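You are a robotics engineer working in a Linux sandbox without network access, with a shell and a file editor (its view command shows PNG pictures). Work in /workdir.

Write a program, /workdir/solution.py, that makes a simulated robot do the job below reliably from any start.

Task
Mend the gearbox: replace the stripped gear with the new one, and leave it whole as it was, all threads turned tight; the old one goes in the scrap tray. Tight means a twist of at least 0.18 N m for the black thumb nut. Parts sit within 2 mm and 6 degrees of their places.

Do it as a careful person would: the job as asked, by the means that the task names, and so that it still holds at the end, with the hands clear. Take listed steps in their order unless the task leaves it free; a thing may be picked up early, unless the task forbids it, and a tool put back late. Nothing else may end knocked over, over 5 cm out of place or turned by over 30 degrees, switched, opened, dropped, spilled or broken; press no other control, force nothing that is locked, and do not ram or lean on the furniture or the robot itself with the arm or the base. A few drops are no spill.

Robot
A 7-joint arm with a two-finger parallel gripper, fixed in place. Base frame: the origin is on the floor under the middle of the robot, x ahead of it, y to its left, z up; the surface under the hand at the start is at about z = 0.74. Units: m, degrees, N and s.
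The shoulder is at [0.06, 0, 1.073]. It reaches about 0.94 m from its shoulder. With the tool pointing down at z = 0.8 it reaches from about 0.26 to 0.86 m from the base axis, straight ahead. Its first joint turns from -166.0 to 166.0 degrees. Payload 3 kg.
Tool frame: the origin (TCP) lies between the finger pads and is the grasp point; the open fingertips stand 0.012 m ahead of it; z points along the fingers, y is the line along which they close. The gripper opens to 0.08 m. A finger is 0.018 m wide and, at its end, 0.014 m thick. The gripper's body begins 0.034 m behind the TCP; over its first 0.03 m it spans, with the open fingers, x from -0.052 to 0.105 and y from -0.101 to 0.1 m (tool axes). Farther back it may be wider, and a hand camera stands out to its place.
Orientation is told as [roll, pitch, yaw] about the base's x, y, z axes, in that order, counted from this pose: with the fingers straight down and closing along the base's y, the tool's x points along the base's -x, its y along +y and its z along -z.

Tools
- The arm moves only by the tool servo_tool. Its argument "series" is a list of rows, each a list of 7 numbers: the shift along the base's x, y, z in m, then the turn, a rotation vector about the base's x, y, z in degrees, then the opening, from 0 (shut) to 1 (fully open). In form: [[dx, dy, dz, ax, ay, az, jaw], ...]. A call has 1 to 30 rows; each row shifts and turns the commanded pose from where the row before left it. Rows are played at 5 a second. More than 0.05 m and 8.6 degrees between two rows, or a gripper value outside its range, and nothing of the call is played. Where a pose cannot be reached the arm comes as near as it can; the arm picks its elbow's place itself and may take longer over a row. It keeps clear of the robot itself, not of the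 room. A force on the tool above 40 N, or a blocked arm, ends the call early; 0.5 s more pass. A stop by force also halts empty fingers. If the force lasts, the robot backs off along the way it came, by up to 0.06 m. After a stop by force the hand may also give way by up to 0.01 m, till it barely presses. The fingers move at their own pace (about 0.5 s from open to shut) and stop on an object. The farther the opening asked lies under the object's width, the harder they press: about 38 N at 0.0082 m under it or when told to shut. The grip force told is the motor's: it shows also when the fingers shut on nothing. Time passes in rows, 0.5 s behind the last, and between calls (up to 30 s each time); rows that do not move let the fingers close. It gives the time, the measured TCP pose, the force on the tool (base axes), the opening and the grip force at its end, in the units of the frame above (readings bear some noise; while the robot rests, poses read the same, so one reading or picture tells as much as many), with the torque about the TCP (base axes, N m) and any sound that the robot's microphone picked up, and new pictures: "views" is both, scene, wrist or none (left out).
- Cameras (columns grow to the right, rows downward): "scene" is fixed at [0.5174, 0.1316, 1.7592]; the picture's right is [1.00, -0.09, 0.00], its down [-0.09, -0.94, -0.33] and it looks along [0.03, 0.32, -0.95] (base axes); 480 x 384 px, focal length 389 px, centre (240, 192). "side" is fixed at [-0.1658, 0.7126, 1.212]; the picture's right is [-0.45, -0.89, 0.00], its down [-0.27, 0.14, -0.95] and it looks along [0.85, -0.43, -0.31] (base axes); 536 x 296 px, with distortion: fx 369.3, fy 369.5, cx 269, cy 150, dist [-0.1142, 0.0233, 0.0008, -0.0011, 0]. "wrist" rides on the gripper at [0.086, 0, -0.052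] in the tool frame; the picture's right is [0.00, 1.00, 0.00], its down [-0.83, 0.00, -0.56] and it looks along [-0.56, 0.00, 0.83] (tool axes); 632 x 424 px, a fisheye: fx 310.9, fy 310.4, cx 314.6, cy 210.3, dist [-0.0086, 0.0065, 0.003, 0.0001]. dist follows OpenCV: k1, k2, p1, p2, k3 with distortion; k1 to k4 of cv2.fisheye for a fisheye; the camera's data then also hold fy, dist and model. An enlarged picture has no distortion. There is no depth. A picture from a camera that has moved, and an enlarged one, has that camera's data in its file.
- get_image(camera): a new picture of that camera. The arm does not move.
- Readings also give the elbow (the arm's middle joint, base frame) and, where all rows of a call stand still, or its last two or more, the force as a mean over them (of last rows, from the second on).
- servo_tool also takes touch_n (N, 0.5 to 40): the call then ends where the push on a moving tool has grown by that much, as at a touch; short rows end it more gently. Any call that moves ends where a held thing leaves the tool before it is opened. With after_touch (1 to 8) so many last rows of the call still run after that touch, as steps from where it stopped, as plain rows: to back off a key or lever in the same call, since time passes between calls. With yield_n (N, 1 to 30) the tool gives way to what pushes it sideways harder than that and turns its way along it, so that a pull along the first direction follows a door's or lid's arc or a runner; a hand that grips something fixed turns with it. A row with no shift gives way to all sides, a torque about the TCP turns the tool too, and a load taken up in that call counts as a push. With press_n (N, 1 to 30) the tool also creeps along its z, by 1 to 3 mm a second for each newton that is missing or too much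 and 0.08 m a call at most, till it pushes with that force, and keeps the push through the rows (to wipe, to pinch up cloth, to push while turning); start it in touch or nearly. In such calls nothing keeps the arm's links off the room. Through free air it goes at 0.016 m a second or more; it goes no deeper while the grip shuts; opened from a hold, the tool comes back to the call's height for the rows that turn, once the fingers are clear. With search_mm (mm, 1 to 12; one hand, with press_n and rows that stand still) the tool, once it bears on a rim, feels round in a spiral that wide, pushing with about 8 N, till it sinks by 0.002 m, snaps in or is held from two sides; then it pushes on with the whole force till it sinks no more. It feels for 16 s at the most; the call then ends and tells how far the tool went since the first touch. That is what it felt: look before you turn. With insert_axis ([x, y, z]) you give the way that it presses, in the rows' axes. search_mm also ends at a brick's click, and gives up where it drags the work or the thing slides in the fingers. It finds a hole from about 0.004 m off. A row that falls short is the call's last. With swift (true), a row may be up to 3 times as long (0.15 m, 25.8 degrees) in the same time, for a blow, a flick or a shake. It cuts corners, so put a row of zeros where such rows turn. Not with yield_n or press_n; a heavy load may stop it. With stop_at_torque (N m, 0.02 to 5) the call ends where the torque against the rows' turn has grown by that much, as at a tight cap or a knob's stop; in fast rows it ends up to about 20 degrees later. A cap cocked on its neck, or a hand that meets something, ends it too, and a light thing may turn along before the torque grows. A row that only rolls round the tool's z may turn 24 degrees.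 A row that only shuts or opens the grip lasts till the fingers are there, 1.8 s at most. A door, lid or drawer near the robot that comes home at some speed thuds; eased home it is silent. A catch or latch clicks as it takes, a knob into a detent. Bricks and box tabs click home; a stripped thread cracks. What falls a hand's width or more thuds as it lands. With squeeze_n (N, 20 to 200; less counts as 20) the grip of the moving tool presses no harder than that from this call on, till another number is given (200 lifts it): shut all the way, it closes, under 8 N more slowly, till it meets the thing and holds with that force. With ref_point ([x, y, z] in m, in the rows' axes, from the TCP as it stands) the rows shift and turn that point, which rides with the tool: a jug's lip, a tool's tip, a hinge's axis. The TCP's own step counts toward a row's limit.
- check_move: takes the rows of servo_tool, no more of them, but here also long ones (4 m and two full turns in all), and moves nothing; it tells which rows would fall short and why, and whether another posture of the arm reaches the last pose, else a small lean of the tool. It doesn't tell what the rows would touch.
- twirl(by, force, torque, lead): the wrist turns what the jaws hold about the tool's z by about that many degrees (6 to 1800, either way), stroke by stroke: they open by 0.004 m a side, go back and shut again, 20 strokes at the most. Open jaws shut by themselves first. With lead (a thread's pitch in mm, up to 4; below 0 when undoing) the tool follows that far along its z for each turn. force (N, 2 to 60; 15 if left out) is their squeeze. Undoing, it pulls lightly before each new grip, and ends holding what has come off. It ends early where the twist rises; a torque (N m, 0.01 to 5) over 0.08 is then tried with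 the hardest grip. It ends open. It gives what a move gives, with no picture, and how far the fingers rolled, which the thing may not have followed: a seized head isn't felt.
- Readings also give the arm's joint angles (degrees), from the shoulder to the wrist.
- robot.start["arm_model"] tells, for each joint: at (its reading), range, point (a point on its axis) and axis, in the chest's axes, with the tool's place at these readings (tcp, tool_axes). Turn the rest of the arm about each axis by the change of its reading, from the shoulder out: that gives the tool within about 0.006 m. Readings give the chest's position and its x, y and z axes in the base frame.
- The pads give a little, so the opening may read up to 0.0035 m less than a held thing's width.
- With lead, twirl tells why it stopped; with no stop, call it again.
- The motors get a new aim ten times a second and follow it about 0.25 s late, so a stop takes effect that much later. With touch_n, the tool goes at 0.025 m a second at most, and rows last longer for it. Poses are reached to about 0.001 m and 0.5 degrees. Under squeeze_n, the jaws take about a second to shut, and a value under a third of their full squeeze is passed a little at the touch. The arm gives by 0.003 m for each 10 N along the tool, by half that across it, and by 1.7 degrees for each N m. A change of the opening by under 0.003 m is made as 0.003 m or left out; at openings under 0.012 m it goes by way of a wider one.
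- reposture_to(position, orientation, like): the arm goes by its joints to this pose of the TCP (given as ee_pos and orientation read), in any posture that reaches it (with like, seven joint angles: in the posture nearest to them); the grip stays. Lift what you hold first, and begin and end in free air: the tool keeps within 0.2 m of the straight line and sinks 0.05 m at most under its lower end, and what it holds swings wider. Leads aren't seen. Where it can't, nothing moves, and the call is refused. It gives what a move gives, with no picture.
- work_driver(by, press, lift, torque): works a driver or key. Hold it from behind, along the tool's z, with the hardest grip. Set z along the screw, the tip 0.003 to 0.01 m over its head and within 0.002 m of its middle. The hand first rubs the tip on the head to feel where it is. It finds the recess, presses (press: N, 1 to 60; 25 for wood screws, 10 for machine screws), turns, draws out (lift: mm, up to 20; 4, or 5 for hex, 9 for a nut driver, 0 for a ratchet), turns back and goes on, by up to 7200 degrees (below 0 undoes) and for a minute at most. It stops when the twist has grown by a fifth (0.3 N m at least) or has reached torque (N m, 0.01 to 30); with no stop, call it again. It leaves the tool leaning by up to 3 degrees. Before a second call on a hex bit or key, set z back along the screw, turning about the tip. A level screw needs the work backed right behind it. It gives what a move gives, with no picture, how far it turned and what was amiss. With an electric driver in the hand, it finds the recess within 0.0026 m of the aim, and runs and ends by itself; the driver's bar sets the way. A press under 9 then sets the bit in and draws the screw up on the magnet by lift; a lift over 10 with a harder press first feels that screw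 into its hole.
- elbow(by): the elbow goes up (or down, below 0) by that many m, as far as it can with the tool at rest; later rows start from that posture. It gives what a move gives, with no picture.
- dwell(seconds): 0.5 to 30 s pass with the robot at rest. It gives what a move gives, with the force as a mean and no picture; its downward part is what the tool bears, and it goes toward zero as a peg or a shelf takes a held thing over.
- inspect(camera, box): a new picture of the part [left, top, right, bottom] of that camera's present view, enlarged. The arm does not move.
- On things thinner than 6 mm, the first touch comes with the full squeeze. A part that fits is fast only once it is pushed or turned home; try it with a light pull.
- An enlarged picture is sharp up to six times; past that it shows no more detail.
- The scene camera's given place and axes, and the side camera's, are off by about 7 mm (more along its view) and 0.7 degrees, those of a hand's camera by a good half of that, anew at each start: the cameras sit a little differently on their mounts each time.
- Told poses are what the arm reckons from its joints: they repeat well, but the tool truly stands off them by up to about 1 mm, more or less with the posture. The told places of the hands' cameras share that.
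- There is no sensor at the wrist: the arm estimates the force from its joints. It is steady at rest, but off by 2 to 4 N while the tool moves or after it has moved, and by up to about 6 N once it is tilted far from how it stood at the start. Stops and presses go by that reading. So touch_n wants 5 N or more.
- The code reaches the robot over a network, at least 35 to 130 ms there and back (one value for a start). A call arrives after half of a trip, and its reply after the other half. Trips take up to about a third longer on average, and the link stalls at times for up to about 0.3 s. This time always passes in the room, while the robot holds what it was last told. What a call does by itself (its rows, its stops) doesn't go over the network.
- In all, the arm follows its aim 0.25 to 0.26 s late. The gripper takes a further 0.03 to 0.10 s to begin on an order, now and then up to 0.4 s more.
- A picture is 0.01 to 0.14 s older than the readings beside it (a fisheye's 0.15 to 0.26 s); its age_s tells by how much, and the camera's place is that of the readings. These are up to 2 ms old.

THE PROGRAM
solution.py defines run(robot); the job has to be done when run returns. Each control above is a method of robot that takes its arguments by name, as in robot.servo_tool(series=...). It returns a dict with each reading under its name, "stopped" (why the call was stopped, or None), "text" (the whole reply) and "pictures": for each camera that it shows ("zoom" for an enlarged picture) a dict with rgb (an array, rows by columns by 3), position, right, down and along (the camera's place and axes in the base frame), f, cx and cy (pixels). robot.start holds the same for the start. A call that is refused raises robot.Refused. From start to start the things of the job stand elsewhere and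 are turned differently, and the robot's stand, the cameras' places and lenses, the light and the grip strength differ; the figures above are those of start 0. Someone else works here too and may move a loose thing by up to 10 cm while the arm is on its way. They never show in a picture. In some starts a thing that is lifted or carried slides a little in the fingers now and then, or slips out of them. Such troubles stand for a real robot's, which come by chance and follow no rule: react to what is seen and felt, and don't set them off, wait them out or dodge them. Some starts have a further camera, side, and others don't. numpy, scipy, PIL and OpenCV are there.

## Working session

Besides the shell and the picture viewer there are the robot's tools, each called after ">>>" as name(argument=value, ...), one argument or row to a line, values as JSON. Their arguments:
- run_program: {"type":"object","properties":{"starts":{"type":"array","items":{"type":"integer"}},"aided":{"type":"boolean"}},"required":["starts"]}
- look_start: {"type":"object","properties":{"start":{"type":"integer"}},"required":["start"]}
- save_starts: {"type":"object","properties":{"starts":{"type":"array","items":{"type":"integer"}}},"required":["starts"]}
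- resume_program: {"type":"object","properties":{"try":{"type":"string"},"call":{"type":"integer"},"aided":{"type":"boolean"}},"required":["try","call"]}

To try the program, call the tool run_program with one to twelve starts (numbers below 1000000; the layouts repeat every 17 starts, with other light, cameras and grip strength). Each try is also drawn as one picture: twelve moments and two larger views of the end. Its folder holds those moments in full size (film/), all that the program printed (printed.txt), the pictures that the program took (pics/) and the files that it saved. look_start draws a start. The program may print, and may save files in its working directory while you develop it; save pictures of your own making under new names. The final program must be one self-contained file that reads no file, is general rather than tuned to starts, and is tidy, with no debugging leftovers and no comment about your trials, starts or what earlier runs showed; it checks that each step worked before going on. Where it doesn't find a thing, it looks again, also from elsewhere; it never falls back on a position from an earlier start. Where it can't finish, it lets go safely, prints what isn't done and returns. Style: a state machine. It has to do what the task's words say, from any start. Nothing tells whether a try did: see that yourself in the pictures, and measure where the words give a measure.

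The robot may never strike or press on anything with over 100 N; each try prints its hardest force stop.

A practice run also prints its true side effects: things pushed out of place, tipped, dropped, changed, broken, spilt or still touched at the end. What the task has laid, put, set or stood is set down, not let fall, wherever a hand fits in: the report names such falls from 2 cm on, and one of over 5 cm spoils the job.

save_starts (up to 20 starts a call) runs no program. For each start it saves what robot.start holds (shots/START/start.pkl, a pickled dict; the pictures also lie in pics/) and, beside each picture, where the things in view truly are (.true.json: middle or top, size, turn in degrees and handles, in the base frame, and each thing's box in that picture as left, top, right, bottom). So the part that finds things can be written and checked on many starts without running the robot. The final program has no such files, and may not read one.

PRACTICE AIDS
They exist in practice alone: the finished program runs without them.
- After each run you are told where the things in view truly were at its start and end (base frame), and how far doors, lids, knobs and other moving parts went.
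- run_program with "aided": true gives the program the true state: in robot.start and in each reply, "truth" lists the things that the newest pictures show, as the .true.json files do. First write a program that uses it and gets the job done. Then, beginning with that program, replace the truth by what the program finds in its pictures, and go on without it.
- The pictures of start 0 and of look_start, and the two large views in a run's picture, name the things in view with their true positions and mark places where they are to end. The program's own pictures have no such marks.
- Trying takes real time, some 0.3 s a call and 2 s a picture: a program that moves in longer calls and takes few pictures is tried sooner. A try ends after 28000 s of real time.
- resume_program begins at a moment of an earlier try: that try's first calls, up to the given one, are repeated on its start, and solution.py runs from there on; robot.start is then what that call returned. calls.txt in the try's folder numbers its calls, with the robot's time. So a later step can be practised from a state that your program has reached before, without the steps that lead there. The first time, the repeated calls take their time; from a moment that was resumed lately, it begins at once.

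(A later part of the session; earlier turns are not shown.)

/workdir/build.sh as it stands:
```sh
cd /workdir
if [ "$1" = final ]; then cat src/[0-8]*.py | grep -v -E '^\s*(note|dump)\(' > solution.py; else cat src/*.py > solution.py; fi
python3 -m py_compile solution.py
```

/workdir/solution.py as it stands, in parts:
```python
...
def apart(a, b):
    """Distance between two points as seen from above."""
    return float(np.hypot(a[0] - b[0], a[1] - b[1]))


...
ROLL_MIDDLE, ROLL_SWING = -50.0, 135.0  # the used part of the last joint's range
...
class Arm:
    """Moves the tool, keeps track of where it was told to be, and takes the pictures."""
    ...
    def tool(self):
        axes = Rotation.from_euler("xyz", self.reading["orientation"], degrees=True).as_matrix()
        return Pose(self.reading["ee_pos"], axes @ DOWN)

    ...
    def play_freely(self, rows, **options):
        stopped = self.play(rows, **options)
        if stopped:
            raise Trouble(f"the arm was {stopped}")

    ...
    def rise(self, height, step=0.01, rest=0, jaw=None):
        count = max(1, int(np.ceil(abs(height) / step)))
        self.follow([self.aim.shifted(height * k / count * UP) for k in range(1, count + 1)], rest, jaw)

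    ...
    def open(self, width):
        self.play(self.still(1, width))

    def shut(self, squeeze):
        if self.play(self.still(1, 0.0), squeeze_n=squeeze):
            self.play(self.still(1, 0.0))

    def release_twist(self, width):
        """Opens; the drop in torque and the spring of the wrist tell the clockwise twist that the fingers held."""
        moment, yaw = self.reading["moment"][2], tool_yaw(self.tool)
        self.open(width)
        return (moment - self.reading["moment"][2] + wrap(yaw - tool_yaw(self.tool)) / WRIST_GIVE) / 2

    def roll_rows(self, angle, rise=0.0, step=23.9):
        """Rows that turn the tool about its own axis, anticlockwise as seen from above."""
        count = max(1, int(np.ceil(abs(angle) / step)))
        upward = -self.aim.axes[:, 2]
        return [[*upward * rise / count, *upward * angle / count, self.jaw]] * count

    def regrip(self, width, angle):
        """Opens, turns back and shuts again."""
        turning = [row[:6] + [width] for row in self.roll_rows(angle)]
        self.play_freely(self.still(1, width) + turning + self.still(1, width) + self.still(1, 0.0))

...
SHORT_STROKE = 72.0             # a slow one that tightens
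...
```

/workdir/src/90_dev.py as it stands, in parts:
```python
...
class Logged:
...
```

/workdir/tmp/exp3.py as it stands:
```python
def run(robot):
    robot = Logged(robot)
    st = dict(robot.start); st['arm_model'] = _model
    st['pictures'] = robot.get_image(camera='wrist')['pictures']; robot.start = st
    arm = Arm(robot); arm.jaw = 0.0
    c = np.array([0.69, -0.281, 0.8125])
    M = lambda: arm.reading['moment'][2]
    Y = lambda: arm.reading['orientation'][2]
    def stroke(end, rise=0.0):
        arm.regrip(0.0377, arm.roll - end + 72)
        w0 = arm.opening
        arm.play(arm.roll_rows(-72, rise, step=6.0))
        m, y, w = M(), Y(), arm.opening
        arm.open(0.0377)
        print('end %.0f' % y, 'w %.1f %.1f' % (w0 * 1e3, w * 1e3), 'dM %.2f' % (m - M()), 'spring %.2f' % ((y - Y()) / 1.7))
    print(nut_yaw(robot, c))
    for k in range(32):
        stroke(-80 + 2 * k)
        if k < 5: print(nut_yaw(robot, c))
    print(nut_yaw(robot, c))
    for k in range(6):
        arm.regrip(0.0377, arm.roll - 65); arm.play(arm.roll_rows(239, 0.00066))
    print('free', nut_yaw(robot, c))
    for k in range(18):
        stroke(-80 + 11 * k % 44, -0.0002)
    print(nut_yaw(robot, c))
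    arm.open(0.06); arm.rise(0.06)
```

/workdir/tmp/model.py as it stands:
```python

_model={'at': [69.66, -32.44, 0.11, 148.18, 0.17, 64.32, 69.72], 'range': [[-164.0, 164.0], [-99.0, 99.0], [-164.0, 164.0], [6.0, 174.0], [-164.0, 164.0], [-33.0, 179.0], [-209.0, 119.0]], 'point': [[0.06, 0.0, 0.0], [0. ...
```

>>> run_program(
  starts=[3000,3001,3002,3003,3004,3005,3006,3007,3008,3009,3010,3011],
)

```text
start 3000: the program ran to its end; ended at 824 s after 356 calls; force stops 0; side effects: none; picture: runs/050_start3000/film.png
truly, at the start (base frame, m): new gear middle [0.651, 0.14, 0.75], turned -170.0 degrees; double gear middle [0.64, -0.008, 0.774], turned -90.0 degrees; input pinion middle [0.64, 0.026, 0.774], turned -90.0 degrees; gearbox top plate middle [0.64, -0.013, 0.794], turned -90.0 degrees; black thumb nut middle [0.64, 0.055, 0.805], turned -90.0 degrees; black thumb nut middle [0.64, -0.081, 0.805], turned -90.0 degrees; stripped gear middle [0.64, -0.042, 0.77], turned -90.0 degrees; scrap tray top [0.625, -0.22, 0.744], turned 33.0 degrees; long side board middle [0.535, 0.298, 0.761], turned -90.0 degrees; long side board middle [0.579, 0.298, 0.761], turned -90.0 degrees
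truly, at the end (base frame, m): new gear middle [0.64, -0.043, 0.77], turned -144.0 degrees; double gear middle [0.64, -0.007, 0.774], turned -90.0 degrees; input pinion middle [0.64, 0.026, 0.774], turned -90.0 degrees; gearbox top plate middle [0.64, -0.013, 0.794], turned -90.0 degrees; black thumb nut middle [0.64, 0.055, 0.805], turned 26.0 degrees; black thumb nut middle [0.64, -0.081, 0.805], turned 55.0 degrees; stripped gear middle [0.621, -0.219, 0.754], turned -62.0 degrees; scrap tray top [0.625, -0.22, 0.744], turned 33.0 degrees; long side board middle [0.535, 0.298, 0.761], turned -90.0 degrees; long side board middle [0.579, 0.298, 0.761], turned -90.0 degrees; mudguard middle [0.635, 0.303, 0.756], turned -90.0 degrees; canopy hoop middle [0.795, 0.171, 0.763], turned -90.0 degrees; scrap tray middle [0.625, -0.22, 0.751], turned 33.0 degrees; mudguard middle [0.693, 0.303, 0.756], turned -90.0 degrees; canopy hoop middle [0.795, 0.215, 0.763], turned -90.0 degrees; gearbox leaflet middle [0.883, -0.131, 0.873], turned -101.0 degrees
The gearbox is mended: the new gear is in, and the stripped one is in the tray.
The left thumb nut is tight: it bears 0.26 N m.
The right thumb nut is tight: it bears 0.28 N m.

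start 3001: the program ran to its end; ended at 802 s after 354 calls; force stops 0; side effects: none; picture: runs/050_start3001/film.png
truly, at the start (base frame, m): new gear middle [0.821, 0.047, 0.75], turned 105.0 degrees; double gear middle [0.74, -0.058, 0.774], turned -90.0 degrees; input pinion middle [0.74, -0.024, 0.774], turned -90.0 degrees; gearbox top plate middle [0.74, -0.063, 0.794], turned -90.0 degrees; black thumb nut middle [0.74, 0.005, 0.805], turned -90.0 degrees; black thumb nut middle [0.74, -0.131, 0.805], turned -90.0 degrees; stripped gear middle [0.74, -0.092, 0.77], turned -90.0 degrees; scrap tray top [0.607, -0.223, 0.744], turned 67.0 degrees
truly, at the end (base frame, m): new gear middle [0.74, -0.092, 0.77], turned -174.0 degrees; double gear middle [0.74, -0.057, 0.774], turned -90.0 degrees; input pinion middle [0.74, -0.024, 0.774], turned -90.0 degrees; gearbox top plate middle [0.74, -0.062, 0.794], turned -90.0 degrees; black thumb nut middle [0.74, 0.005, 0.805], turned 32.0 degrees; black thumb nut middle [0.74, -0.131, 0.805], turned 49.0 degrees; stripped gear middle [0.603, -0.221, 0.754], turned -47.0 degrees; scrap tray top [0.607, -0.223, 0.744], turned 67.0 degrees; scrap tray middle [0.607, -0.223, 0.751], turned 67.0 degrees; long side board middle [0.635, 0.248, 0.761], turned -90.0 degrees; long side board middle [0.679, 0.248, 0.761], turned -90.0 degrees; mudguard middle [0.735, 0.253, 0.756], turned -90.0 degrees
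The gearbox is mended: the new gear is in, and the stripped one is in the tray.
The left thumb nut is tight: it bears 0.20 N m.
The right thumb nut is tight: it bears 0.24 N m.

start 3002: the program ran to its end; ended at 807 s after 354 calls; force stops 0; side effects: none; picture: runs/050_start3002/film.png
truly, at the start (base frame, m): new gear middle [0.15, 0.579, 0.75], turned 99.0 degrees; double gear middle [0.058, 0.74, 0.774], turned 0.0 degrees; input pinion middle [0.024, 0.74, 0.774], turned 0.0 degrees; gearbox top plate middle [0.063, 0.74, 0.794], turned 0.0 degrees; black thumb nut middle [-0.005, 0.74, 0.805], turned 0.0 degrees; black thumb nut middle [0.131, 0.74, 0.805], turned 0.0 degrees; stripped gear middle [0.092, 0.74, 0.77], turned 0.0 degrees; scrap tray top [0.233, 0.754, 0.744], turned -9.0 degrees; long side board middle [-0.248, 0.635, 0.761], turned 0.0 degrees; long side board middle [-0.248, 0.679, 0.761], turned 0.0 degrees; mudguard middle [-0.253, 0.735, 0.756], turned 0.0 degrees
truly, at the end (base frame, m): new gear middle [0.092, 0.74, 0.77], turned 107.0 degrees; double gear middle [0.057, 0.74, 0.774], turned 0.0 degrees; input pinion middle [0.024, 0.74, 0.774], turned 0.0 degrees; gearbox top plate middle [0.062, 0.74, 0.794], turned 0.0 degrees; black thumb nut middle [-0.005, 0.74, 0.805], turned 115.0 degrees; black thumb nut middle [0.131, 0.74, 0.805], turned 136.0 degrees; stripped gear middle [0.231, 0.75, 0.754], turned 52.0 degrees; scrap tray top [0.233, 0.754, 0.744], turned -9.0 degrees; long side board middle [-0.248, 0.635, 0.761], turned 0.0 degrees; long side board middle [-0.248, 0.679, 0.761], turned 0.0 degrees
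The gearbox is mended: the new gear is in, and the stripped one is in the tray.
The left thumb nut is tight: it bears 0.29 N m.
The right thumb nut is tight: it bears 0.23 N m.

start 3003: the program ran to its end; ended at 877 s after 370 calls; force stops 0; side effects: none; picture: runs/050_start3003/film.png
truly, at the start (base frame, m): new gear middle [0.142, 0.844, 0.75], turned -159.0 degrees; double gear middle [0.058, 0.74, 0.774], turned 0.0 degrees; input pinion middle [0.024, 0.74, 0.774], turned 0.0 degrees; gearbox top plate middle [0.063, 0.74, 0.794], turned 0.0 degrees; black thumb nut middle [-0.005, 0.74, 0.805], turned 0.0 degrees; black thumb nut middle [0.131, 0.74, 0.805], turned 0.0 degrees; stripped gear middle [0.092, 0.74, 0.77], turned 0.0 degrees; scrap tray top [0.247, 0.81, 0.744], turned 0.0 degrees
truly, at the end (base frame, m): new gear middle [0.092, 0.74, 0.77], turned 109.0 degrees; double gear middle [0.057, 0.74, 0.774], turned 0.0 degrees; input pinion middle [0.024, 0.74, 0.774], turned 0.0 degrees; gearbox top plate middle [0.063, 0.74, 0.794], turned 0.0 degrees; black thumb nut middle [-0.005, 0.74, 0.805], turned 112.0 degrees; black thumb nut middle [0.131, 0.74, 0.805], turned 140.0 degrees; stripped gear middle [0.244, 0.806, 0.754], turned -83.0 degrees; scrap tray top [0.248, 0.81, 0.744], turned 0.0 degrees; long side board middle [-0.248, 0.635, 0.761], turned 0.0 degrees; long side board middle [-0.248, 0.679, 0.761], turned 0.0 degrees
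The gearbox is mended: the new gear is in, and the stripped one is in the tray.
The left thumb nut is tight: it bears 0.35 N m.
The right thumb nut is tight: it bears 0.30 N m.

start 3004: the program ran to its end; ended at 799 s after 350 calls; force stops 0; side effects: none; picture: runs/050_start3004/film.png
truly, at the start (base frame, m): new gear middle [0.267, 0.771, 0.75], turned -60.0 degrees; double gear middle [0.058, 0.69, 0.774], turned 0.0 degrees; input pinion middle [0.024, 0.69, 0.774], turned 0.0 degrees; gearbox top plate middle [0.063, 0.69, 0.794], turned 0.0 degrees; black thumb nut middle [-0.005, 0.69, 0.805], turned 0.0 degrees; black thumb nut middle [0.131, 0.69, 0.805], turned 0.0 degrees; stripped gear middle [0.093, 0.69, 0.77], turned 0.0 degrees; scrap tray top [0.249, 0.545, 0.744], turned -33.0 degrees
truly, at the end (base frame, m): new gear middle [0.093, 0.69, 0.77], turned -96.0 degrees; double gear middle [0.058, 0.69, 0.774], turned 0.0 degrees; input pinion middle [0.024, 0.69, 0.774], turned 0.0 degrees; gearbox top plate middle [0.063, 0.69, 0.794], turned 0.0 degrees; black thumb nut middle [-0.005, 0.69, 0.805], turned 116.0 degrees; black thumb nut middle [0.131, 0.69, 0.805], turned 140.0 degrees; stripped gear middle [0.25, 0.541, 0.754], turned 30.0 degrees; scrap tray top [0.249, 0.545, 0.744], turned -33.0 degrees; scrap tray middle [0.249, 0.545, 0.751], turned -33.0 degrees; long side board middle [-0.247, 0.585, 0.761], turned 0.0 degrees; long side board middle [-0.247, 0.629, 0.761], turned 0.0 degrees; mudguard middle [-0.252, 0.685, 0.756], turned 0.0 degrees
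The gearbox is mended: the new gear is in, and the stripped one is in the tray.
The left thumb nut is tight: it bears 0.31 N m.
The right thumb nut is tight: it bears 0.33 N m.

start 3005: the program ran to its end; ended at 1062 s after 419 calls; force stops 0; side effects: none; picture: runs/050_start3005/film.png
truly, at the start (base frame, m): new gear middle [0.804, -0.117, 0.75], turned -91.0 degrees; double gear middle [0.69, -0.208, 0.774], turned -90.0 degrees; input pinion middle [0.69, -0.174, 0.774], turned -90.0 degrees; gearbox top plate middle [0.69, -0.213, 0.794], turned -90.0 degrees; black thumb nut middle [0.69, -0.145, 0.805], turned -90.0 degrees; black thumb nut middle [0.69, -0.281, 0.805], turned -90.0 degrees; stripped gear middle [0.69, -0.242, 0.77], turned -90.0 degrees; scrap tray top [0.76, -0.397, 0.744], turned -90.0 degrees; long side board middle [0.585, 0.098, 0.761], turned -90.0 degrees
truly, at the end (base frame, m): new gear middle [0.69, -0.243, 0.77], turned 33.0 degrees; double gear middle [0.69, -0.208, 0.774], turned -90.0 degrees; input pinion middle [0.69, -0.174, 0.774], turned -90.0 degrees; gearbox top plate middle [0.69, -0.212, 0.794], turned -90.0 degrees; black thumb nut middle [0.69, -0.145, 0.805], turned 44.0 degrees; black thumb nut middle [0.69, -0.281, 0.805], turned 58.0 degrees; stripped gear middle [0.757, -0.396, 0.754], turned -175.0 degrees; scrap tray top [0.76, -0.398, 0.744], turned -90.0 degrees; long side board middle [0.585, 0.098, 0.761], turned -90.0 degrees; long side board middle [0.629, 0.098, 0.761], turned -90.0 degrees; mudguard middle [0.685, 0.103, 0.756], turned -90.0 degrees; mudguard middle [0.743, 0.103, 0.756], turned -90.0 degrees; canopy hoop middle [0.845, -0.029, 0.763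], turned -90.0 degrees; canopy hoop middle [0.845, 0.015, 0.763], turned -90.0 degrees; short end board middle [0.797, 0.112, 0.756], turned 0.0 degrees
Setback in fetch: the top plate is not where it was
Setback in fetch: the fingers met something over the top plate
The gearbox is mended: the new gear is in, and the stripped one is in the tray.
The left thumb nut is tight: it bears 0.30 N m.
The right thumb nut is tight: it bears 0.31 N m.

start 3006: the program ran to its end; ended at 833 s after 356 calls; force stops 0; side effects: none; picture: runs/050_start3006/film.png
truly, at the start (base frame, m): new gear middle [0.366, 0.707, 0.75], turned -23.0 degrees; double gear middle [0.208, 0.74, 0.774], turned 0.0 degrees; input pinion middle [0.174, 0.74, 0.774], turned 0.0 degrees; gearbox top plate middle [0.213, 0.74, 0.794], turned 0.0 degrees; black thumb nut middle [0.145, 0.74, 0.805], turned 0.0 degrees; black thumb nut middle [0.281, 0.74, 0.805], turned 0.0 degrees; stripped gear middle [0.242, 0.74, 0.77], turned 0.0 degrees; scrap tray top [0.397, 0.81, 0.744], turned 0.0 degrees
truly, at the end (base frame, m): new gear middle [0.243, 0.74, 0.77], turned -20.0 degrees; double gear middle [0.207, 0.74, 0.774], turned 0.0 degrees; input pinion middle [0.174, 0.74, 0.774], turned 0.0 degrees; gearbox top plate middle [0.212, 0.74, 0.794], turned 0.0 degrees; black thumb nut middle [0.145, 0.74, 0.805], turned 138.0 degrees; black thumb nut middle [0.281, 0.74, 0.805], turned 141.0 degrees; stripped gear middle [0.395, 0.805, 0.754], turned 42.0 degrees; scrap tray top [0.398, 0.811, 0.744], turned 0.0 degrees; long side board middle [-0.098, 0.635, 0.761], turned 0.0 degrees; long side board middle [-0.098, 0.679, 0.761], turned 0.0 degrees;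 mudguard middle [-0.103, 0.735, 0.756], turned 0.0 degrees
The gearbox is mended: the new gear is in, and the stripped one is in the tray.
The left thumb nut is tight: it bears 0.28 N m.
The right thumb nut is tight: it bears 0.34 N m.

start 3007: the program ran to its end; ended at 1048 s after 436 calls; force stops 1, the hardest at 40 N; side effects: none; picture: runs/050_start3007/film.png
truly, at the start (base frame, m): new gear middle [0.221, 0.67, 0.75], turned 9.0 degrees; double gear middle [0.008, 0.74, 0.774], turned 0.0 degrees; input pinion middle [-0.026, 0.74, 0.774], turned 0.0 degrees; gearbox top plate middle [0.013, 0.74, 0.794], turned 0.0 degrees; black thumb nut middle [-0.055, 0.74, 0.805], turned 0.0 degrees; black thumb nut middle [0.081, 0.74, 0.805], turned 0.0 degrees; stripped gear middle [0.043, 0.74, 0.77], turned 0.0 degrees; scrap tray top [0.198, 0.81, 0.744], turned 0.0 degrees
truly, at the end (base frame, m): new gear middle [0.043, 0.74, 0.77], turned 0.0 degrees; double gear middle [0.008, 0.74, 0.774], turned -1.0 degrees; input pinion middle [-0.026, 0.74, 0.774], turned 0.0 degrees; gearbox top plate middle [0.012, 0.74, 0.794], turned 0.0 degrees; black thumb nut middle [-0.055, 0.74, 0.805], turned 107.0 degrees; black thumb nut middle [0.081, 0.74, 0.805], turned 158.0 degrees; stripped gear middle [0.198, 0.807, 0.754], turned 71.0 degrees; scrap tray top [0.198, 0.81, 0.744], turned 0.0 degrees; long side board middle [-0.297, 0.635, 0.761], turned 0.0 degrees
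Setback in fetch: the double gear is not where it was
The gearbox is mended: the new gear is in, and the stripped one is in the tray.
The left thumb nut is tight: it bears 0.35 N m.
The right thumb nut is tight: it bears 0.30 N m.

start 3008: the program ran to its end; ended at 959 s after 410 calls; force stops 0; side effects: none; picture: runs/050_start3008/film.png
truly, at the start (base frame, m): new gear middle [0.335, 0.577, 0.75], turned -131.0 degrees; double gear middle [0.108, 0.64, 0.774], turned 0.0 degrees; input pinion middle [0.074, 0.64, 0.774], turned 0.0 degrees; gearbox top plate middle [0.113, 0.64, 0.794], turned 0.0 degrees; black thumb nut middle [0.045, 0.64, 0.805], turned 0.0 degrees; black thumb nut middle [0.181, 0.64, 0.805], turned 0.0 degrees; stripped gear middle [0.143, 0.64, 0.77], turned 0.0 degrees; scrap tray top [0.298, 0.71, 0.744], turned 0.0 degrees; scrap tray middle [0.298, 0.71, 0.751], turned 0.0 degrees
truly, at the end (base frame, m): new gear middle [0.143, 0.64, 0.77], turned 36.0 degrees; double gear middle [0.108, 0.64, 0.774], turned 0.0 degrees; input pinion middle [0.074, 0.64, 0.774], turned 0.0 degrees; gearbox top plate middle [0.113, 0.64, 0.794], turned 0.0 degrees; black thumb nut middle [0.045, 0.64, 0.805], turned 128.0 degrees; black thumb nut middle [0.181, 0.64, 0.805], turned 138.0 degrees; stripped gear middle [0.297, 0.706, 0.754], turned -74.0 degrees; scrap tray top [0.298, 0.71, 0.744], turned 0.0 degrees; long side board middle [-0.197, 0.535, 0.761], turned 0.0 degrees; long side board middle [-0.197, 0.579, 0.761], turned 0.0 degrees; mudguard middle [-0.202, 0.635, 0.756], turned 0.0 degrees; mudguard middle [-0.202, 0.693, 0.756], turned 0.0 degrees; canopy hoop middle [-0.071, 0.795,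 0.763], turned 0.0 degrees
Setback in scrap: the scrap tray is not where it was
Setback in park: the place on the bench is not free
Setback in fetch: the new gear is not where it was
The gearbox is mended: the new gear is in, and the stripped one is in the tray.
The left thumb nut is tight: it bears 0.44 N m.
The right thumb nut is tight: it bears 0.33 N m.

start 3009: the program ran to its end; ended at 937 s after 384 calls; force stops 0; side effects: none; picture: runs/050_start3009/film.png
truly, at the start (base frame, m): new gear middle [0.765, 0.503, 0.75], turned -29.0 degrees; double gear middle [0.635, 0.483, 0.774], turned -45.0 degrees; input pinion middle [0.611, 0.507, 0.774], turned -45.0 degrees; gearbox top plate middle [0.638, 0.479, 0.794], turned -45.0 degrees; black thumb nut middle [0.59, 0.527, 0.805], turned -45.0 degrees; black thumb nut middle [0.686, 0.431, 0.805], turned -45.0 degrees; stripped gear middle [0.659, 0.458, 0.77], turned -45.0 degrees; scrap tray top [0.818, 0.398, 0.744], turned -45.0 degrees; long side board middle [0.345, 0.624, 0.761], turned -45.0 degrees; long side board middle [0.376, 0.655, 0.761], turned -45.0 degrees; mudguard middle [0.412, 0.698, 0.756], turned -45.0 degrees; mudguard middle [0.453, 0.739, 0.756], turned -45.0 degrees
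truly, at the end (base frame, m): new gear middle [0.659, 0.458, 0.77], turned -152.0 degrees; double gear middle [0.635, 0.483, 0.774], turned -45.0 degrees; input pinion middle [0.611, 0.507, 0.774], turned -45.0 degrees; gearbox top plate middle [0.638, 0.479, 0.794], turned -45.0 degrees; black thumb nut middle [0.59, 0.527, 0.805], turned 89.0 degrees; black thumb nut middle [0.686, 0.431, 0.805], turned 100.0 degrees; stripped gear middle [0.814, 0.394, 0.754], turned -147.0 degrees; scrap tray top [0.818, 0.398, 0.744], turned -45.0 degrees; long side board middle [0.345, 0.624, 0.761], turned -45.0 degrees; long side board middle [0.376, 0.655, 0.761], turned -45.0 degrees
The gearbox is mended: the new gear is in, and the stripped one is in the tray.
The left thumb nut is tight: it bears 0.21 N m.
The right thumb nut is tight: it bears 0.28 N m.

start 3010: the program ran to its end; ended at 895 s after 368 calls; force stops 0; side effects: none; picture: runs/050_start3010/film.png
truly, at the start (base frame, m): new gear middle [0.556, 0.389, 0.75], turned -100.0 degrees; double gear middle [0.67, 0.447, 0.774], turned -45.0 degrees; input pinion middle [0.646, 0.471, 0.774], turned -45.0 degrees; gearbox top plate middle [0.674, 0.444, 0.794], turned -45.0 degrees; black thumb nut middle [0.625, 0.492, 0.805], turned -45.0 degrees; black thumb nut middle [0.722, 0.396, 0.805], turned -45.0 degrees; stripped gear middle [0.695, 0.422, 0.77], turned -45.0 degrees; scrap tray top [0.854, 0.362, 0.744], turned -45.0 degrees; long side board middle [0.38, 0.589, 0.761], turned -45.0 degrees; long side board middle [0.411, 0.62, 0.761], turned -45.0 degrees
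truly, at the end (base frame, m): new gear middle [0.695, 0.423, 0.77], turned -68.0 degrees; double gear middle [0.67, 0.448, 0.774], turned -45.0 degrees; input pinion middle [0.646, 0.471, 0.774], turned -45.0 degrees; gearbox top plate middle [0.673, 0.444, 0.794], turned -45.0 degrees; black thumb nut middle [0.625, 0.492, 0.805], turned 87.0 degrees; black thumb nut middle [0.722, 0.396, 0.805], turned 92.0 degrees; stripped gear middle [0.848, 0.362, 0.754], turned 15.0 degrees; scrap tray top [0.854, 0.362, 0.744], turned -45.0 degrees; long side board middle [0.38, 0.589, 0.761], turned -45.0 degrees; long side board middle [0.411, 0.62, 0.761], turned -45.0 degrees; mudguard middle [0.447, 0.663, 0.756], turned -45.0 degrees
The gearbox is mended: the new gear is in, and the stripped one is in the tray.
The left thumb nut is tight: it bears 0.32 N m.
The right thumb nut is tight: it bears 0.37 N m.

start 3011: the program ran to its end; ended at 855 s after 357 calls; force stops 0; side effects: none; picture: runs/050_start3011/film.png
truly, at the start (base frame, m): new gear middle [0.165, 0.524, 0.75], turned 72.0 degrees; double gear middle [0.108, 0.64, 0.774], turned 0.0 degrees; input pinion middle [0.074, 0.64, 0.774], turned 0.0 degrees; gearbox top plate middle [0.113, 0.64, 0.794], turned 0.0 degrees; black thumb nut middle [0.045, 0.64, 0.805], turned 0.0 degrees; black thumb nut middle [0.181, 0.64, 0.805], turned 0.0 degrees; stripped gear middle [0.143, 0.64, 0.77], turned 0.0 degrees; scrap tray top [0.298, 0.71, 0.744], turned 0.0 degrees
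truly, at the end (base frame, m): new gear middle [0.143, 0.64, 0.77], turned 108.0 degrees; double gear middle [0.108, 0.64, 0.774], turned 0.0 degrees; input pinion middle [0.074, 0.64, 0.774], turned 0.0 degrees; gearbox top plate middle [0.113, 0.64, 0.794], turned 0.0 degrees; black thumb nut middle [0.045, 0.64, 0.805], turned 130.0 degrees; black thumb nut middle [0.181, 0.64, 0.805], turned 145.0 degrees; stripped gear middle [0.298, 0.708, 0.754], turned -59.0 degrees; scrap tray top [0.298, 0.71, 0.744], turned 0.0 degrees; long side board middle [-0.197, 0.535, 0.761], turned 0.0 degrees; long side board middle [-0.197, 0.579, 0.761], turned 0.0 degrees; mudguard middle [-0.202, 0.635, 0.756], turned 0.0 degrees; mudguard middle [-0.202, 0.693, 0.756], turned 0.0 degrees; canopy hoop middle [-0.071, 0.795, 0.763], turned 0.0 degrees
The gearbox is mended: the new gear is in, and the stripped one is in the tray.
The left thumb nut is tight: it bears 0.30 N m.
The right thumb nut is tight: it bears 0.36 N m.
```

```bash
cd /workdir
cat runs/050_start3007/printed.txt; ls runs/050_start3007/film | tr '\n' ' '; echo; awk 'NR>=170' runs/050_start3007/calls.txt | awk '{printf "%s %.0f %s; ", $1, $2, substr($4,1,1)}' | cut -c1-3300; for s in 3007 3001 3009; do tail -n 1 runs/050_start$s/calls.txt; done
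```

```text
Setback in fetch: the double gear is not where it was
The gearbox is mended: the new gear is in, and the stripped one is in the tray.
The left thumb nut is tight: it bears 0.35 N m.
The right thumb nut is tight: it bears 0.30 N m.
00_0s.png 01_33s.png 02_76s.png 03_116s.png 04_167s.png 05_236s.png 06_373s.png 07_526s.png 08_685s.png 09_804s.png 10_942s.png 11_1048s.png 
170 406 s; 171 408 s; 172 410 s; 173 412 s; 174 413 s; 175 414 s; 176 414 i; 177 415 s; 178 420 s; 179 420 g; 180 424 s; 181 424 g; 182 429 s; 183 429 i; 184 435 s; 185 435 i; 186 440 s; 187 440 i; 188 469 e; 189 475 s; 190 476 i; 191 478 s; 192 479 s; 193 480 s; 194 481 s; 195 485 s; 196 485 g; 197 489 s; 198 489 g; 199 496 s; 200 496 i; 201 502 s; 202 502 i; 203 507 s; 204 507 i; 205 520 e; 206 526 s; 207 526 i; 208 531 s; 209 532 s; 210 533 s; 211 536 s; 212 537 s; 213 539 s; 214 544 s; 215 544 i; 216 546 s; 217 547 s; 218 548 s; 219 549 s; 220 554 s; 221 555 s; 222 556 s; 223 558 s; 224 558 i; 225 563 s; 226 563 i; 227 568 s; 228 569 s; 229 572 s; 230 574 s; 231 576 s; 232 579 s; 233 580 i; 234 581 s; 235 582 s; 236 585 s; 237 586 s; 238 588 s; 239 589 s; 240 589 i; 241 594 s; 242 594 i; 243 598 s; 244 599 s; 245 603 s; 246 604 s; 247 606 s; 248 610 s; 249 610 i; 250 611 s; 251 612 s; 252 614 s; 253 614 s; 254 616 s; 255 617 s; 256 617 i; 257 620 s; 258 623 s; 259 626 s; 260 628 s; 261 630 s; 262 634 s; 263 637 s; 264 641 s; 265 644 s; 266 648 s; 267 650 s; 268 655 s; 269 657 s; 270 662 s; 271 664 s; 272 668 s; 273 671 s; 274 676 s; 275 678 s; 276 682 s; 277 685 s; 278 690 s; 279 692 s; 280 693 s; 281 696 s; 282 699 s; 283 700 s; 284 703 s; 285 706 s; 286 706 s; 287 709 s; 288 712 s; 289 713 s; 290 716 s; 291 719 s; 292 720 s; 293 722 s; 294 725 s; 295 726 s; 296 728 s; 297 728 s; 298 728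 i; 299 734 s; 300 734 i; 301 738 s; 302 739 s; 303 743 s; 304 744 s; 305 746 s; 306 749 s; 307 749 i; 308 750 s; 309 752 s; 310 753 s; 311 754 s; 312 756 s; 313 757 s; 314 757 i; 315 760 s; 316 763 s; 317 764 s; 318 768 s; 319 769 s; 320 771 s; 321 776 s; 322 778 s; 323 783 s; 324 786 s; 325 790 s; 326 792 s; 327 797 s; 328 800 s; 329 804 s; 330 807 s; 331 812 s; 332 814 s; 333 819 s; 334 821 s; 335 826 s; 336 828 s; 337 832 s; 338 835 s; 339 836 s; 340 839 s; 341 842 s; 342 843 s; 343 846 s; 344 849 s; 345 850 s; 346 853 s; 347 856 s; 348 857 s; 349 859 s; 350 862 s; 351 864 s; 352 866 s; 353 870 s; 354 871 s; 355 874 s; 356 877 s; 357 878 s; 358 880 s; 359 883 s; 360 885 s; 361 887 s; 362 890 s; 363 892 s; 364 895 s; 365 898 s; 366 899 s; 367 901 s; 368 904 s; 369 906 s; 370 908 s; 371 911 s; 372 913 s; 373 915 s; 374 918 s; 375 920 s; 376 922 s; 377 925 s; 378 927 s; 379 929 s; 380 932 s; 381 933 s; 382 936 s; 383 939 s; 384 940 s; 385 942 s; 386 945 s; 387 946 s; 388 949 s; 389 952 s; 390 953 s; 391 954 s; 392 955 s; 393 955 i; 394 960 s; 395 964 s; 396 964 s; 397 968 s; 398 969 s; 399 972 s; 400 975 s; 401 976 s; 402 978 s; 403 981 s; 404 982 s; 405 985 s; 406 988 s; 407 989 s; 408 991 s; 409 994 s; 410 996 s; 411 997 s; 412 998 s; 413 998 i; 414 1003 s; 415 1007 s; 416 1008 s; 417 1009 s; 418 1012 s; 419 1014 s; 420 1017 s; 421 1020 s; 422 1021 s; 423 1023 s; 424 1026 s; 425 1027 s; 426 1030 s; 427 1033 s; 428 1034 s; 429 1037 s; 430 1040 s; 431 1041 s; 432 1042 s; 433 1043 s; 434 1043 i; 435 1045 s; 436 1048 r; 
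436 1047.5 s reposture_to
354 801.6 s reposture_to
384 937.0 s reposture_to
```

View /workdir/runs/050_start3007/film.png

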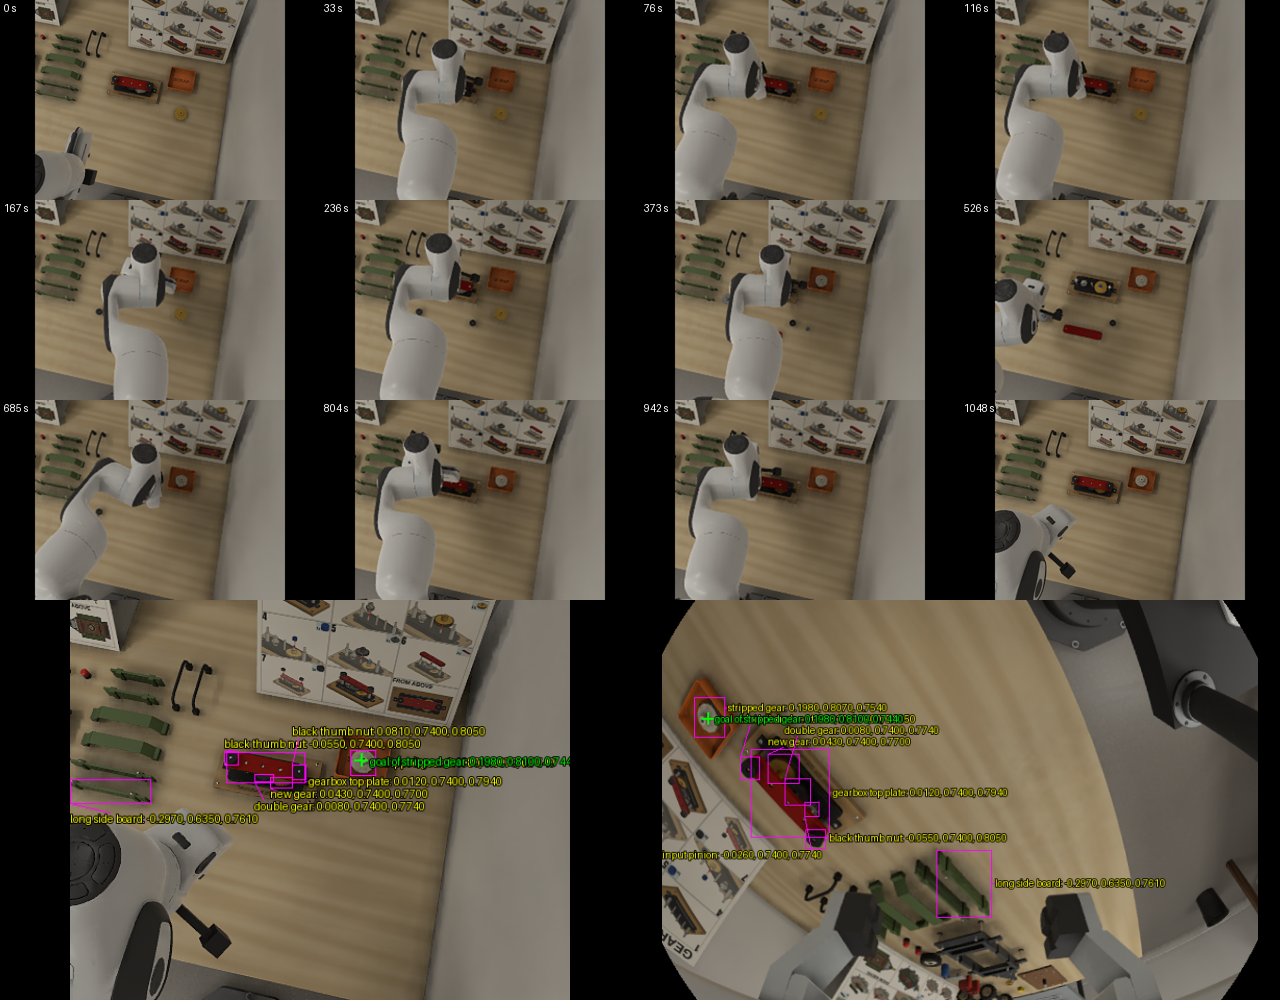

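```bash
cd /workdir; cat > tmp/exp12.py <<'EOF'

def nut_state(robot, c):
    for cam in ('wrist', 'scene'):
        for t in robot.get_image(camera=cam).get('truth') or []:
            if 'nut' in t['name'] and apart(t['centre'], c) < 0.01:
                return t['yaw'], t['centre']
def run(robot):
    print(robot.start['text'][:900])
    robot = Logged(robot)
    st = dict(robot.start); st['arm_model'] = _model
    st['pictures'] = robot.get_image(camera='wrist')['pictures']; robot.start = st
    arm = Arm(robot); arm.jaw = 0.0
    c = arm.tool.origin.copy(); W = 0.0375
    print('at', c, 'nut', nut_state(robot, c))
    for k in range(19):
        start = ROLL_MIDDLE - SHORT_STROKE + 13.0 * k % 36.0
        arm.regrip(W, arm.roll - start)
        arm.play_freely(arm.roll_rows(-SHORT_STROKE, 0.0, step=6.0))
        w = arm.opening; f = arm.force; g = arm.reading['grasp_force']
        t = arm.release_twist(W)
        print('w %.1f' % (w * 1e3), g, np.round(f, 0), 'twist %.2f' % t, nut_state(robot, c))
    arm.rise(0.05)
EOF
sh build.sh && cat tmp/model.py tmp/exp12.py >> solution.py && python3 -m py_compile solution.py && echo ok
```

```text
ok
```

>>> resume_program(
  try="050_start3007",
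  call=336,
  aided=true,
)

```text
start 3007: the program ran to its end; ended at 960 s after 79 calls; force stops 1, the hardest at 40 N; side effects: none; picture: runs/051_start3007/film.png
truly, at the start (base frame, m): new gear middle [0.221, 0.67, 0.75], turned 9.0 degrees; double gear middle [0.008, 0.74, 0.774], turned 0.0 degrees; input pinion middle [-0.026, 0.74, 0.774], turned 0.0 degrees; gearbox top plate middle [0.013, 0.74, 0.794], turned 0.0 degrees; black thumb nut middle [-0.055, 0.74, 0.805], turned 0.0 degrees; black thumb nut middle [0.081, 0.74, 0.805], turned 0.0 degrees; stripped gear middle [0.043, 0.74, 0.77], turned 0.0 degrees; scrap tray top [0.198, 0.81, 0.744], turned 0.0 degrees
truly, at the end (base frame, m): new gear middle [0.043, 0.74, 0.77], turned 0.0 degrees; double gear middle [0.008, 0.74, 0.774], turned -1.0 degrees; input pinion middle [-0.026, 0.74, 0.774], turned 0.0 degrees; gearbox top plate middle [0.012, 0.74, 0.794], turned 0.0 degrees; black thumb nut middle [-0.055, 0.74, 0.805], turned 109.0 degrees; black thumb nut middle [0.081, 0.74, 0.805], turned 170.0 degrees; stripped gear middle [0.198, 0.807, 0.754], turned 71.0 degrees; scrap tray top [0.198, 0.81, 0.744], turned 0.0 degrees; canopy hoop middle [-0.171, 0.895, 0.763], turned 0.0 degrees; canopy hoop middle [-0.215, 0.895, 0.763], turned 0.0 degrees; mudguard middle [-0.302, 0.735, 0.756], turned 0.0 degrees; long side board middle [-0.297, 0.679, 0.761], turned 0.0 degrees; mudguard middle [-0.302, 0.793, 0.756], turned 0.0 degrees; long side board middle [-0.297, 0.635, 0.761], turned 0.0 degrees; scrap tray middle [0.198, 0.81, 0.751], turned 0.0 degrees; short end board middle [-0.312, 0.847, 0.756], turned 90.0 degrees
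clock: 828.4
ee_pos: [-0.0566, 0.7398, 0.8133]
orientation: [0.0, -0.1, 33.9]
wrist_force: [4.9, -4.1, 1.7]
moment: [0.42, 0.31, -0.16]
opening: 0.0247
grasp_force: 32.5
joint angles: [114.3, 57.4, -22.1, 72.0, 22.7, 54.8, 54.5]
elbow: [-0.0379, 0.293, 1.179]
joints allow a turn about the tool's z of: [70.0, -290.0]
chest position: [0.0001, -0.0002, 1.0731]
chest axes: [[1.0, 0.0, -0.0001], [0.0, 1.0, 0.0001], [0.0001, -0.0001, 1.0]]
stops so far: 1, the hardest at 40 N
at [-0.0566  0.7398  0.8133] nut (141.0, [-0.055, 0.74, 0.805])
w 25.0 35.2 [ 4. -0.  1.] twist 0.15 (116.0, [-0.055, 0.74, 0.805])
w 24.8 32.0 [4. 1. 1.] twist 0.01 (116.0, [-0.055, 0.74, 0.805])
w 24.8 34.2 [4. 1. 0.] twist 0.21 (116.0, [-0.055, 0.74, 0.805])
w 25.0 34.7 [4. 1. 0.] twist 0.14 (115.0, [-0.055, 0.74, 0.805])
w 24.7 31.8 [2. 1. 1.] twist 0.02 (115.0, [-0.055, 0.74, 0.805])
w 25.0 34.6 [4. 4. 1.] twist 0.19 (114.0, [-0.055, 0.74, 0.805])
w 25.0 34.8 [ 2.  2. -0.] twist 0.15 (114.0, [-0.055, 0.74, 0.805])
w 24.7 31.1 [4. 4. 2.] twist 0.07 (114.0, [-0.055, 0.74, 0.805])
w 25.0 34.2 [5. 0. 3.] twist 0.19 (113.0, [-0.055, 0.74, 0.805])
w 25.0 33.8 [3. 3. 2.] twist 0.08 (113.0, [-0.055, 0.74, 0.805])
w 24.7 31.0 [5. 0. 0.] twist 0.10 (112.0, [-0.055, 0.74, 0.805])
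w 25.0 35.3 [ 4. -1.  2.] twist 0.35 (112.0, [-0.055, 0.74, 0.805])
w 25.0 33.4 [ 2. -1.  2.] twist 0.12 (111.0, [-0.055, 0.74, 0.805])
w 24.7 31.8 [5. 6. 2.] twist 0.20 (111.0, [-0.055, 0.74, 0.805])
w 25.0 33.9 [1. 2. 1.] twist 0.39 (111.0, [-0.055, 0.74, 0.805])
w 25.0 33.2 [3. 2. 0.] twist 0.09 (110.0, [-0.055, 0.74, 0.805])
w 24.7 31.6 [3. 1. 1.] twist 0.30 (110.0, [-0.055, 0.74, 0.805])
w 25.0 35.0 [1. 2. 0.] twist 0.19 (109.0, [-0.055, 0.74, 0.805])
w 24.8 33.5 [2. 2. 0.] twist 0.05 (109.0, [-0.055, 0.74, 0.805])
```

```bash
cd /workdir; python3 - <<'EOF'
s=open('tmp/exp12.py').read()
s=s.replace("    print(robot.start['text'][:900])\n","").replace("range(19)","range(18)")
s=s.replace("        arm.regrip(W, arm.roll - start)\n","        arm.regrip(W, arm.roll - start); arm.shut(45.0 if k < 9 else 200.0)\n")
s=s.replace("print('w %.1f' % (w * 1e3), g, np.round(f, 0), 'twist %.2f' % t, nut_state(robot, c))","print(k, g, 'twist %.2f' % t, nut_state(robot, c)[0])")
open('tmp/exp12.py','w').write(s)
EOF
sh build.sh && cat tmp/model.py tmp/exp12.py >> solution.py && python3 -m py_compile solution.py && awk 'NR>=28 && NR<170' runs/050_start3007/calls.txt | awk '{printf "%s %.1f %s; ", $1, $2-p, substr($4,1,1); p=$2}'
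```

```text
28 54.7 s; 29 1.0 s; 30 2.6 s; 31 4.1 s; 32 2.6 s; 33 4.0 s; 34 2.6 s; 35 4.4 s; 36 2.5 s; 37 3.8 s; 38 2.6 s; 39 4.0 s; 40 2.6 s; 41 4.4 s; 42 2.5 s; 43 4.1 s; 44 2.5 s; 45 4.2 s; 46 2.6 s; 47 4.6 s; 48 2.6 s; 49 1.1 s; 50 1.8 s; 51 0.8 s; 52 5.1 s; 53 4.6 s; 54 1.0 s; 55 1.3 s; 56 1.2 e; 57 4.6 s; 58 0.1 i; 59 5.1 s; 60 3.9 s; 61 1.0 s; 62 2.6 s; 63 4.4 s; 64 2.6 s; 65 4.4 s; 66 2.5 s; 67 4.0 s; 68 2.6 s; 69 4.2 s; 70 2.5 s; 71 4.4 s; 72 2.8 s; 73 4.3 s; 74 2.6 s; 75 4.3 s; 76 2.6 s; 77 3.9 s; 78 2.6 s; 79 4.0 s; 80 2.6 s; 81 1.2 s; 82 1.7 s; 83 1.0 s; 84 4.9 s; 85 4.2 s; 86 0.8 s; 87 1.3 s; 88 1.1 e; 89 4.0 s; 90 0.1 i; 91 1.5 s; 92 4.0 s; 93 1.4 s; 94 1.5 s; 95 4.6 s; 96 4.4 s; 97 1.0 s; 98 1.3 s; 99 4.2 s; 100 0.1 i; 101 1.8 s; 102 4.0 s; 103 1.3 s; 104 2.2 s; 105 5.5 s; 106 4.9 s; 107 0.9 s; 108 1.4 s; 109 4.4 s; 110 0.1 i; 111 1.6 s; 112 1.0 s; 113 4.0 s; 114 1.3 s; 115 1.4 s; 116 4.9 s; 117 4.8 s; 118 0.9 s; 119 1.4 s; 120 4.2 s; 121 0.1 i; 122 2.3 s; 123 0.9 s; 124 4.0 s; 125 1.1 s; 126 2.2 s; 127 4.9 s; 128 0.0 i; 129 3.3 s; 130 4.5 s; 131 0.9 s; 132 1.4 s; 133 2.6 s; 134 0.1 i; 135 0.2 i; 136 5.6 s; 137 0.1 i; 138 4.2 s; 139 1.1 s; 140 3.4 s; 141 2.0 s; 142 1.8 s; 143 5.0 s; 144 0.1 i; 145 1.6 s; 146 1.4 s; 147 0.9 s; 148 1.0 s; 149 4.4 s; 150 1.0 s; 151 1.3 s; 152 1.2 s; 153 0.1 i; 154 5.1 s; 155 0.1 i; 156 4.0 s; 157 1.2 s; 158 3.7 s; 159 1.2 s; 160 1.8 s; 161 4.0 s; 162 0.0 i; 163 1.0 s; 164 1.4 s; 165 0.9 s; 166 1.6 s; 167 2.0 s; 168 0.1 i; 169 0.9 s; 
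```

>>> resume_program(
  try="050_start3007",
  call=336,
  aided=true,
)

```text
start 3007: the program ran to its end; ended at 964 s after 93 calls; force stops 0; side effects: none; picture: runs/052_start3007/film.png
truly, at the start (base frame, m): new gear middle [0.221, 0.67, 0.75], turned 9.0 degrees; double gear middle [0.008, 0.74, 0.774], turned 0.0 degrees; input pinion middle [-0.026, 0.74, 0.774], turned 0.0 degrees; gearbox top plate middle [0.013, 0.74, 0.794], turned 0.0 degrees; black thumb nut middle [-0.055, 0.74, 0.805], turned 0.0 degrees; black thumb nut middle [0.081, 0.74, 0.805], turned 0.0 degrees; stripped gear middle [0.043, 0.74, 0.77], turned 0.0 degrees; scrap tray top [0.198, 0.81, 0.744], turned 0.0 degrees
truly, at the end (base frame, m): new gear middle [0.043, 0.74, 0.77], turned 0.0 degrees; double gear middle [0.008, 0.74, 0.774], turned -1.0 degrees; input pinion middle [-0.026, 0.74, 0.774], turned 0.0 degrees; gearbox top plate middle [0.012, 0.74, 0.794], turned 0.0 degrees; black thumb nut middle [-0.055, 0.74, 0.805], turned 102.0 degrees; black thumb nut middle [0.081, 0.74, 0.805], turned 170.0 degrees; stripped gear middle [0.198, 0.807, 0.754], turned 71.0 degrees; scrap tray top [0.198, 0.81, 0.744], turned 0.0 degrees; canopy hoop middle [-0.171, 0.895, 0.763], turned 0.0 degrees; canopy hoop middle [-0.215, 0.895, 0.763], turned 0.0 degrees; mudguard middle [-0.302, 0.735, 0.756], turned 0.0 degrees; long side board middle [-0.297, 0.679, 0.761], turned 0.0 degrees; mudguard middle [-0.302, 0.793, 0.756], turned 0.0 degrees; long side board middle [-0.297, 0.635, 0.761], turned 0.0 degrees; scrap tray middle [0.198, 0.81, 0.751], turned 0.0 degrees; short end board middle [-0.312, 0.847, 0.756], turned 90.0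 degrees
at [-0.0566  0.7398  0.8133] nut (141.0, [-0.055, 0.74, 0.805])
0 42.2 twist 0.52 111.0
1 41.9 twist 0.15 110.0
2 42.3 twist 0.31 110.0
3 41.5 twist 0.16 109.0
4 41.9 twist 0.10 108.0
5 42.4 twist 0.23 108.0
6 41.7 twist 0.32 107.0
7 42.1 twist 0.04 107.0
8 42.0 twist 0.53 106.0
9 42.0 twist 0.32 106.0
10 42.2 twist 0.09 105.0
11 42.2 twist 0.42 104.0
12 41.8 twist 0.28 104.0
13 42.8 twist 0.10 103.0
14 42.0 twist 0.37 103.0
15 41.8 twist 0.24 102.0
16 41.7 twist -0.03 102.0
17 41.8 twist 0.42 102.0
```

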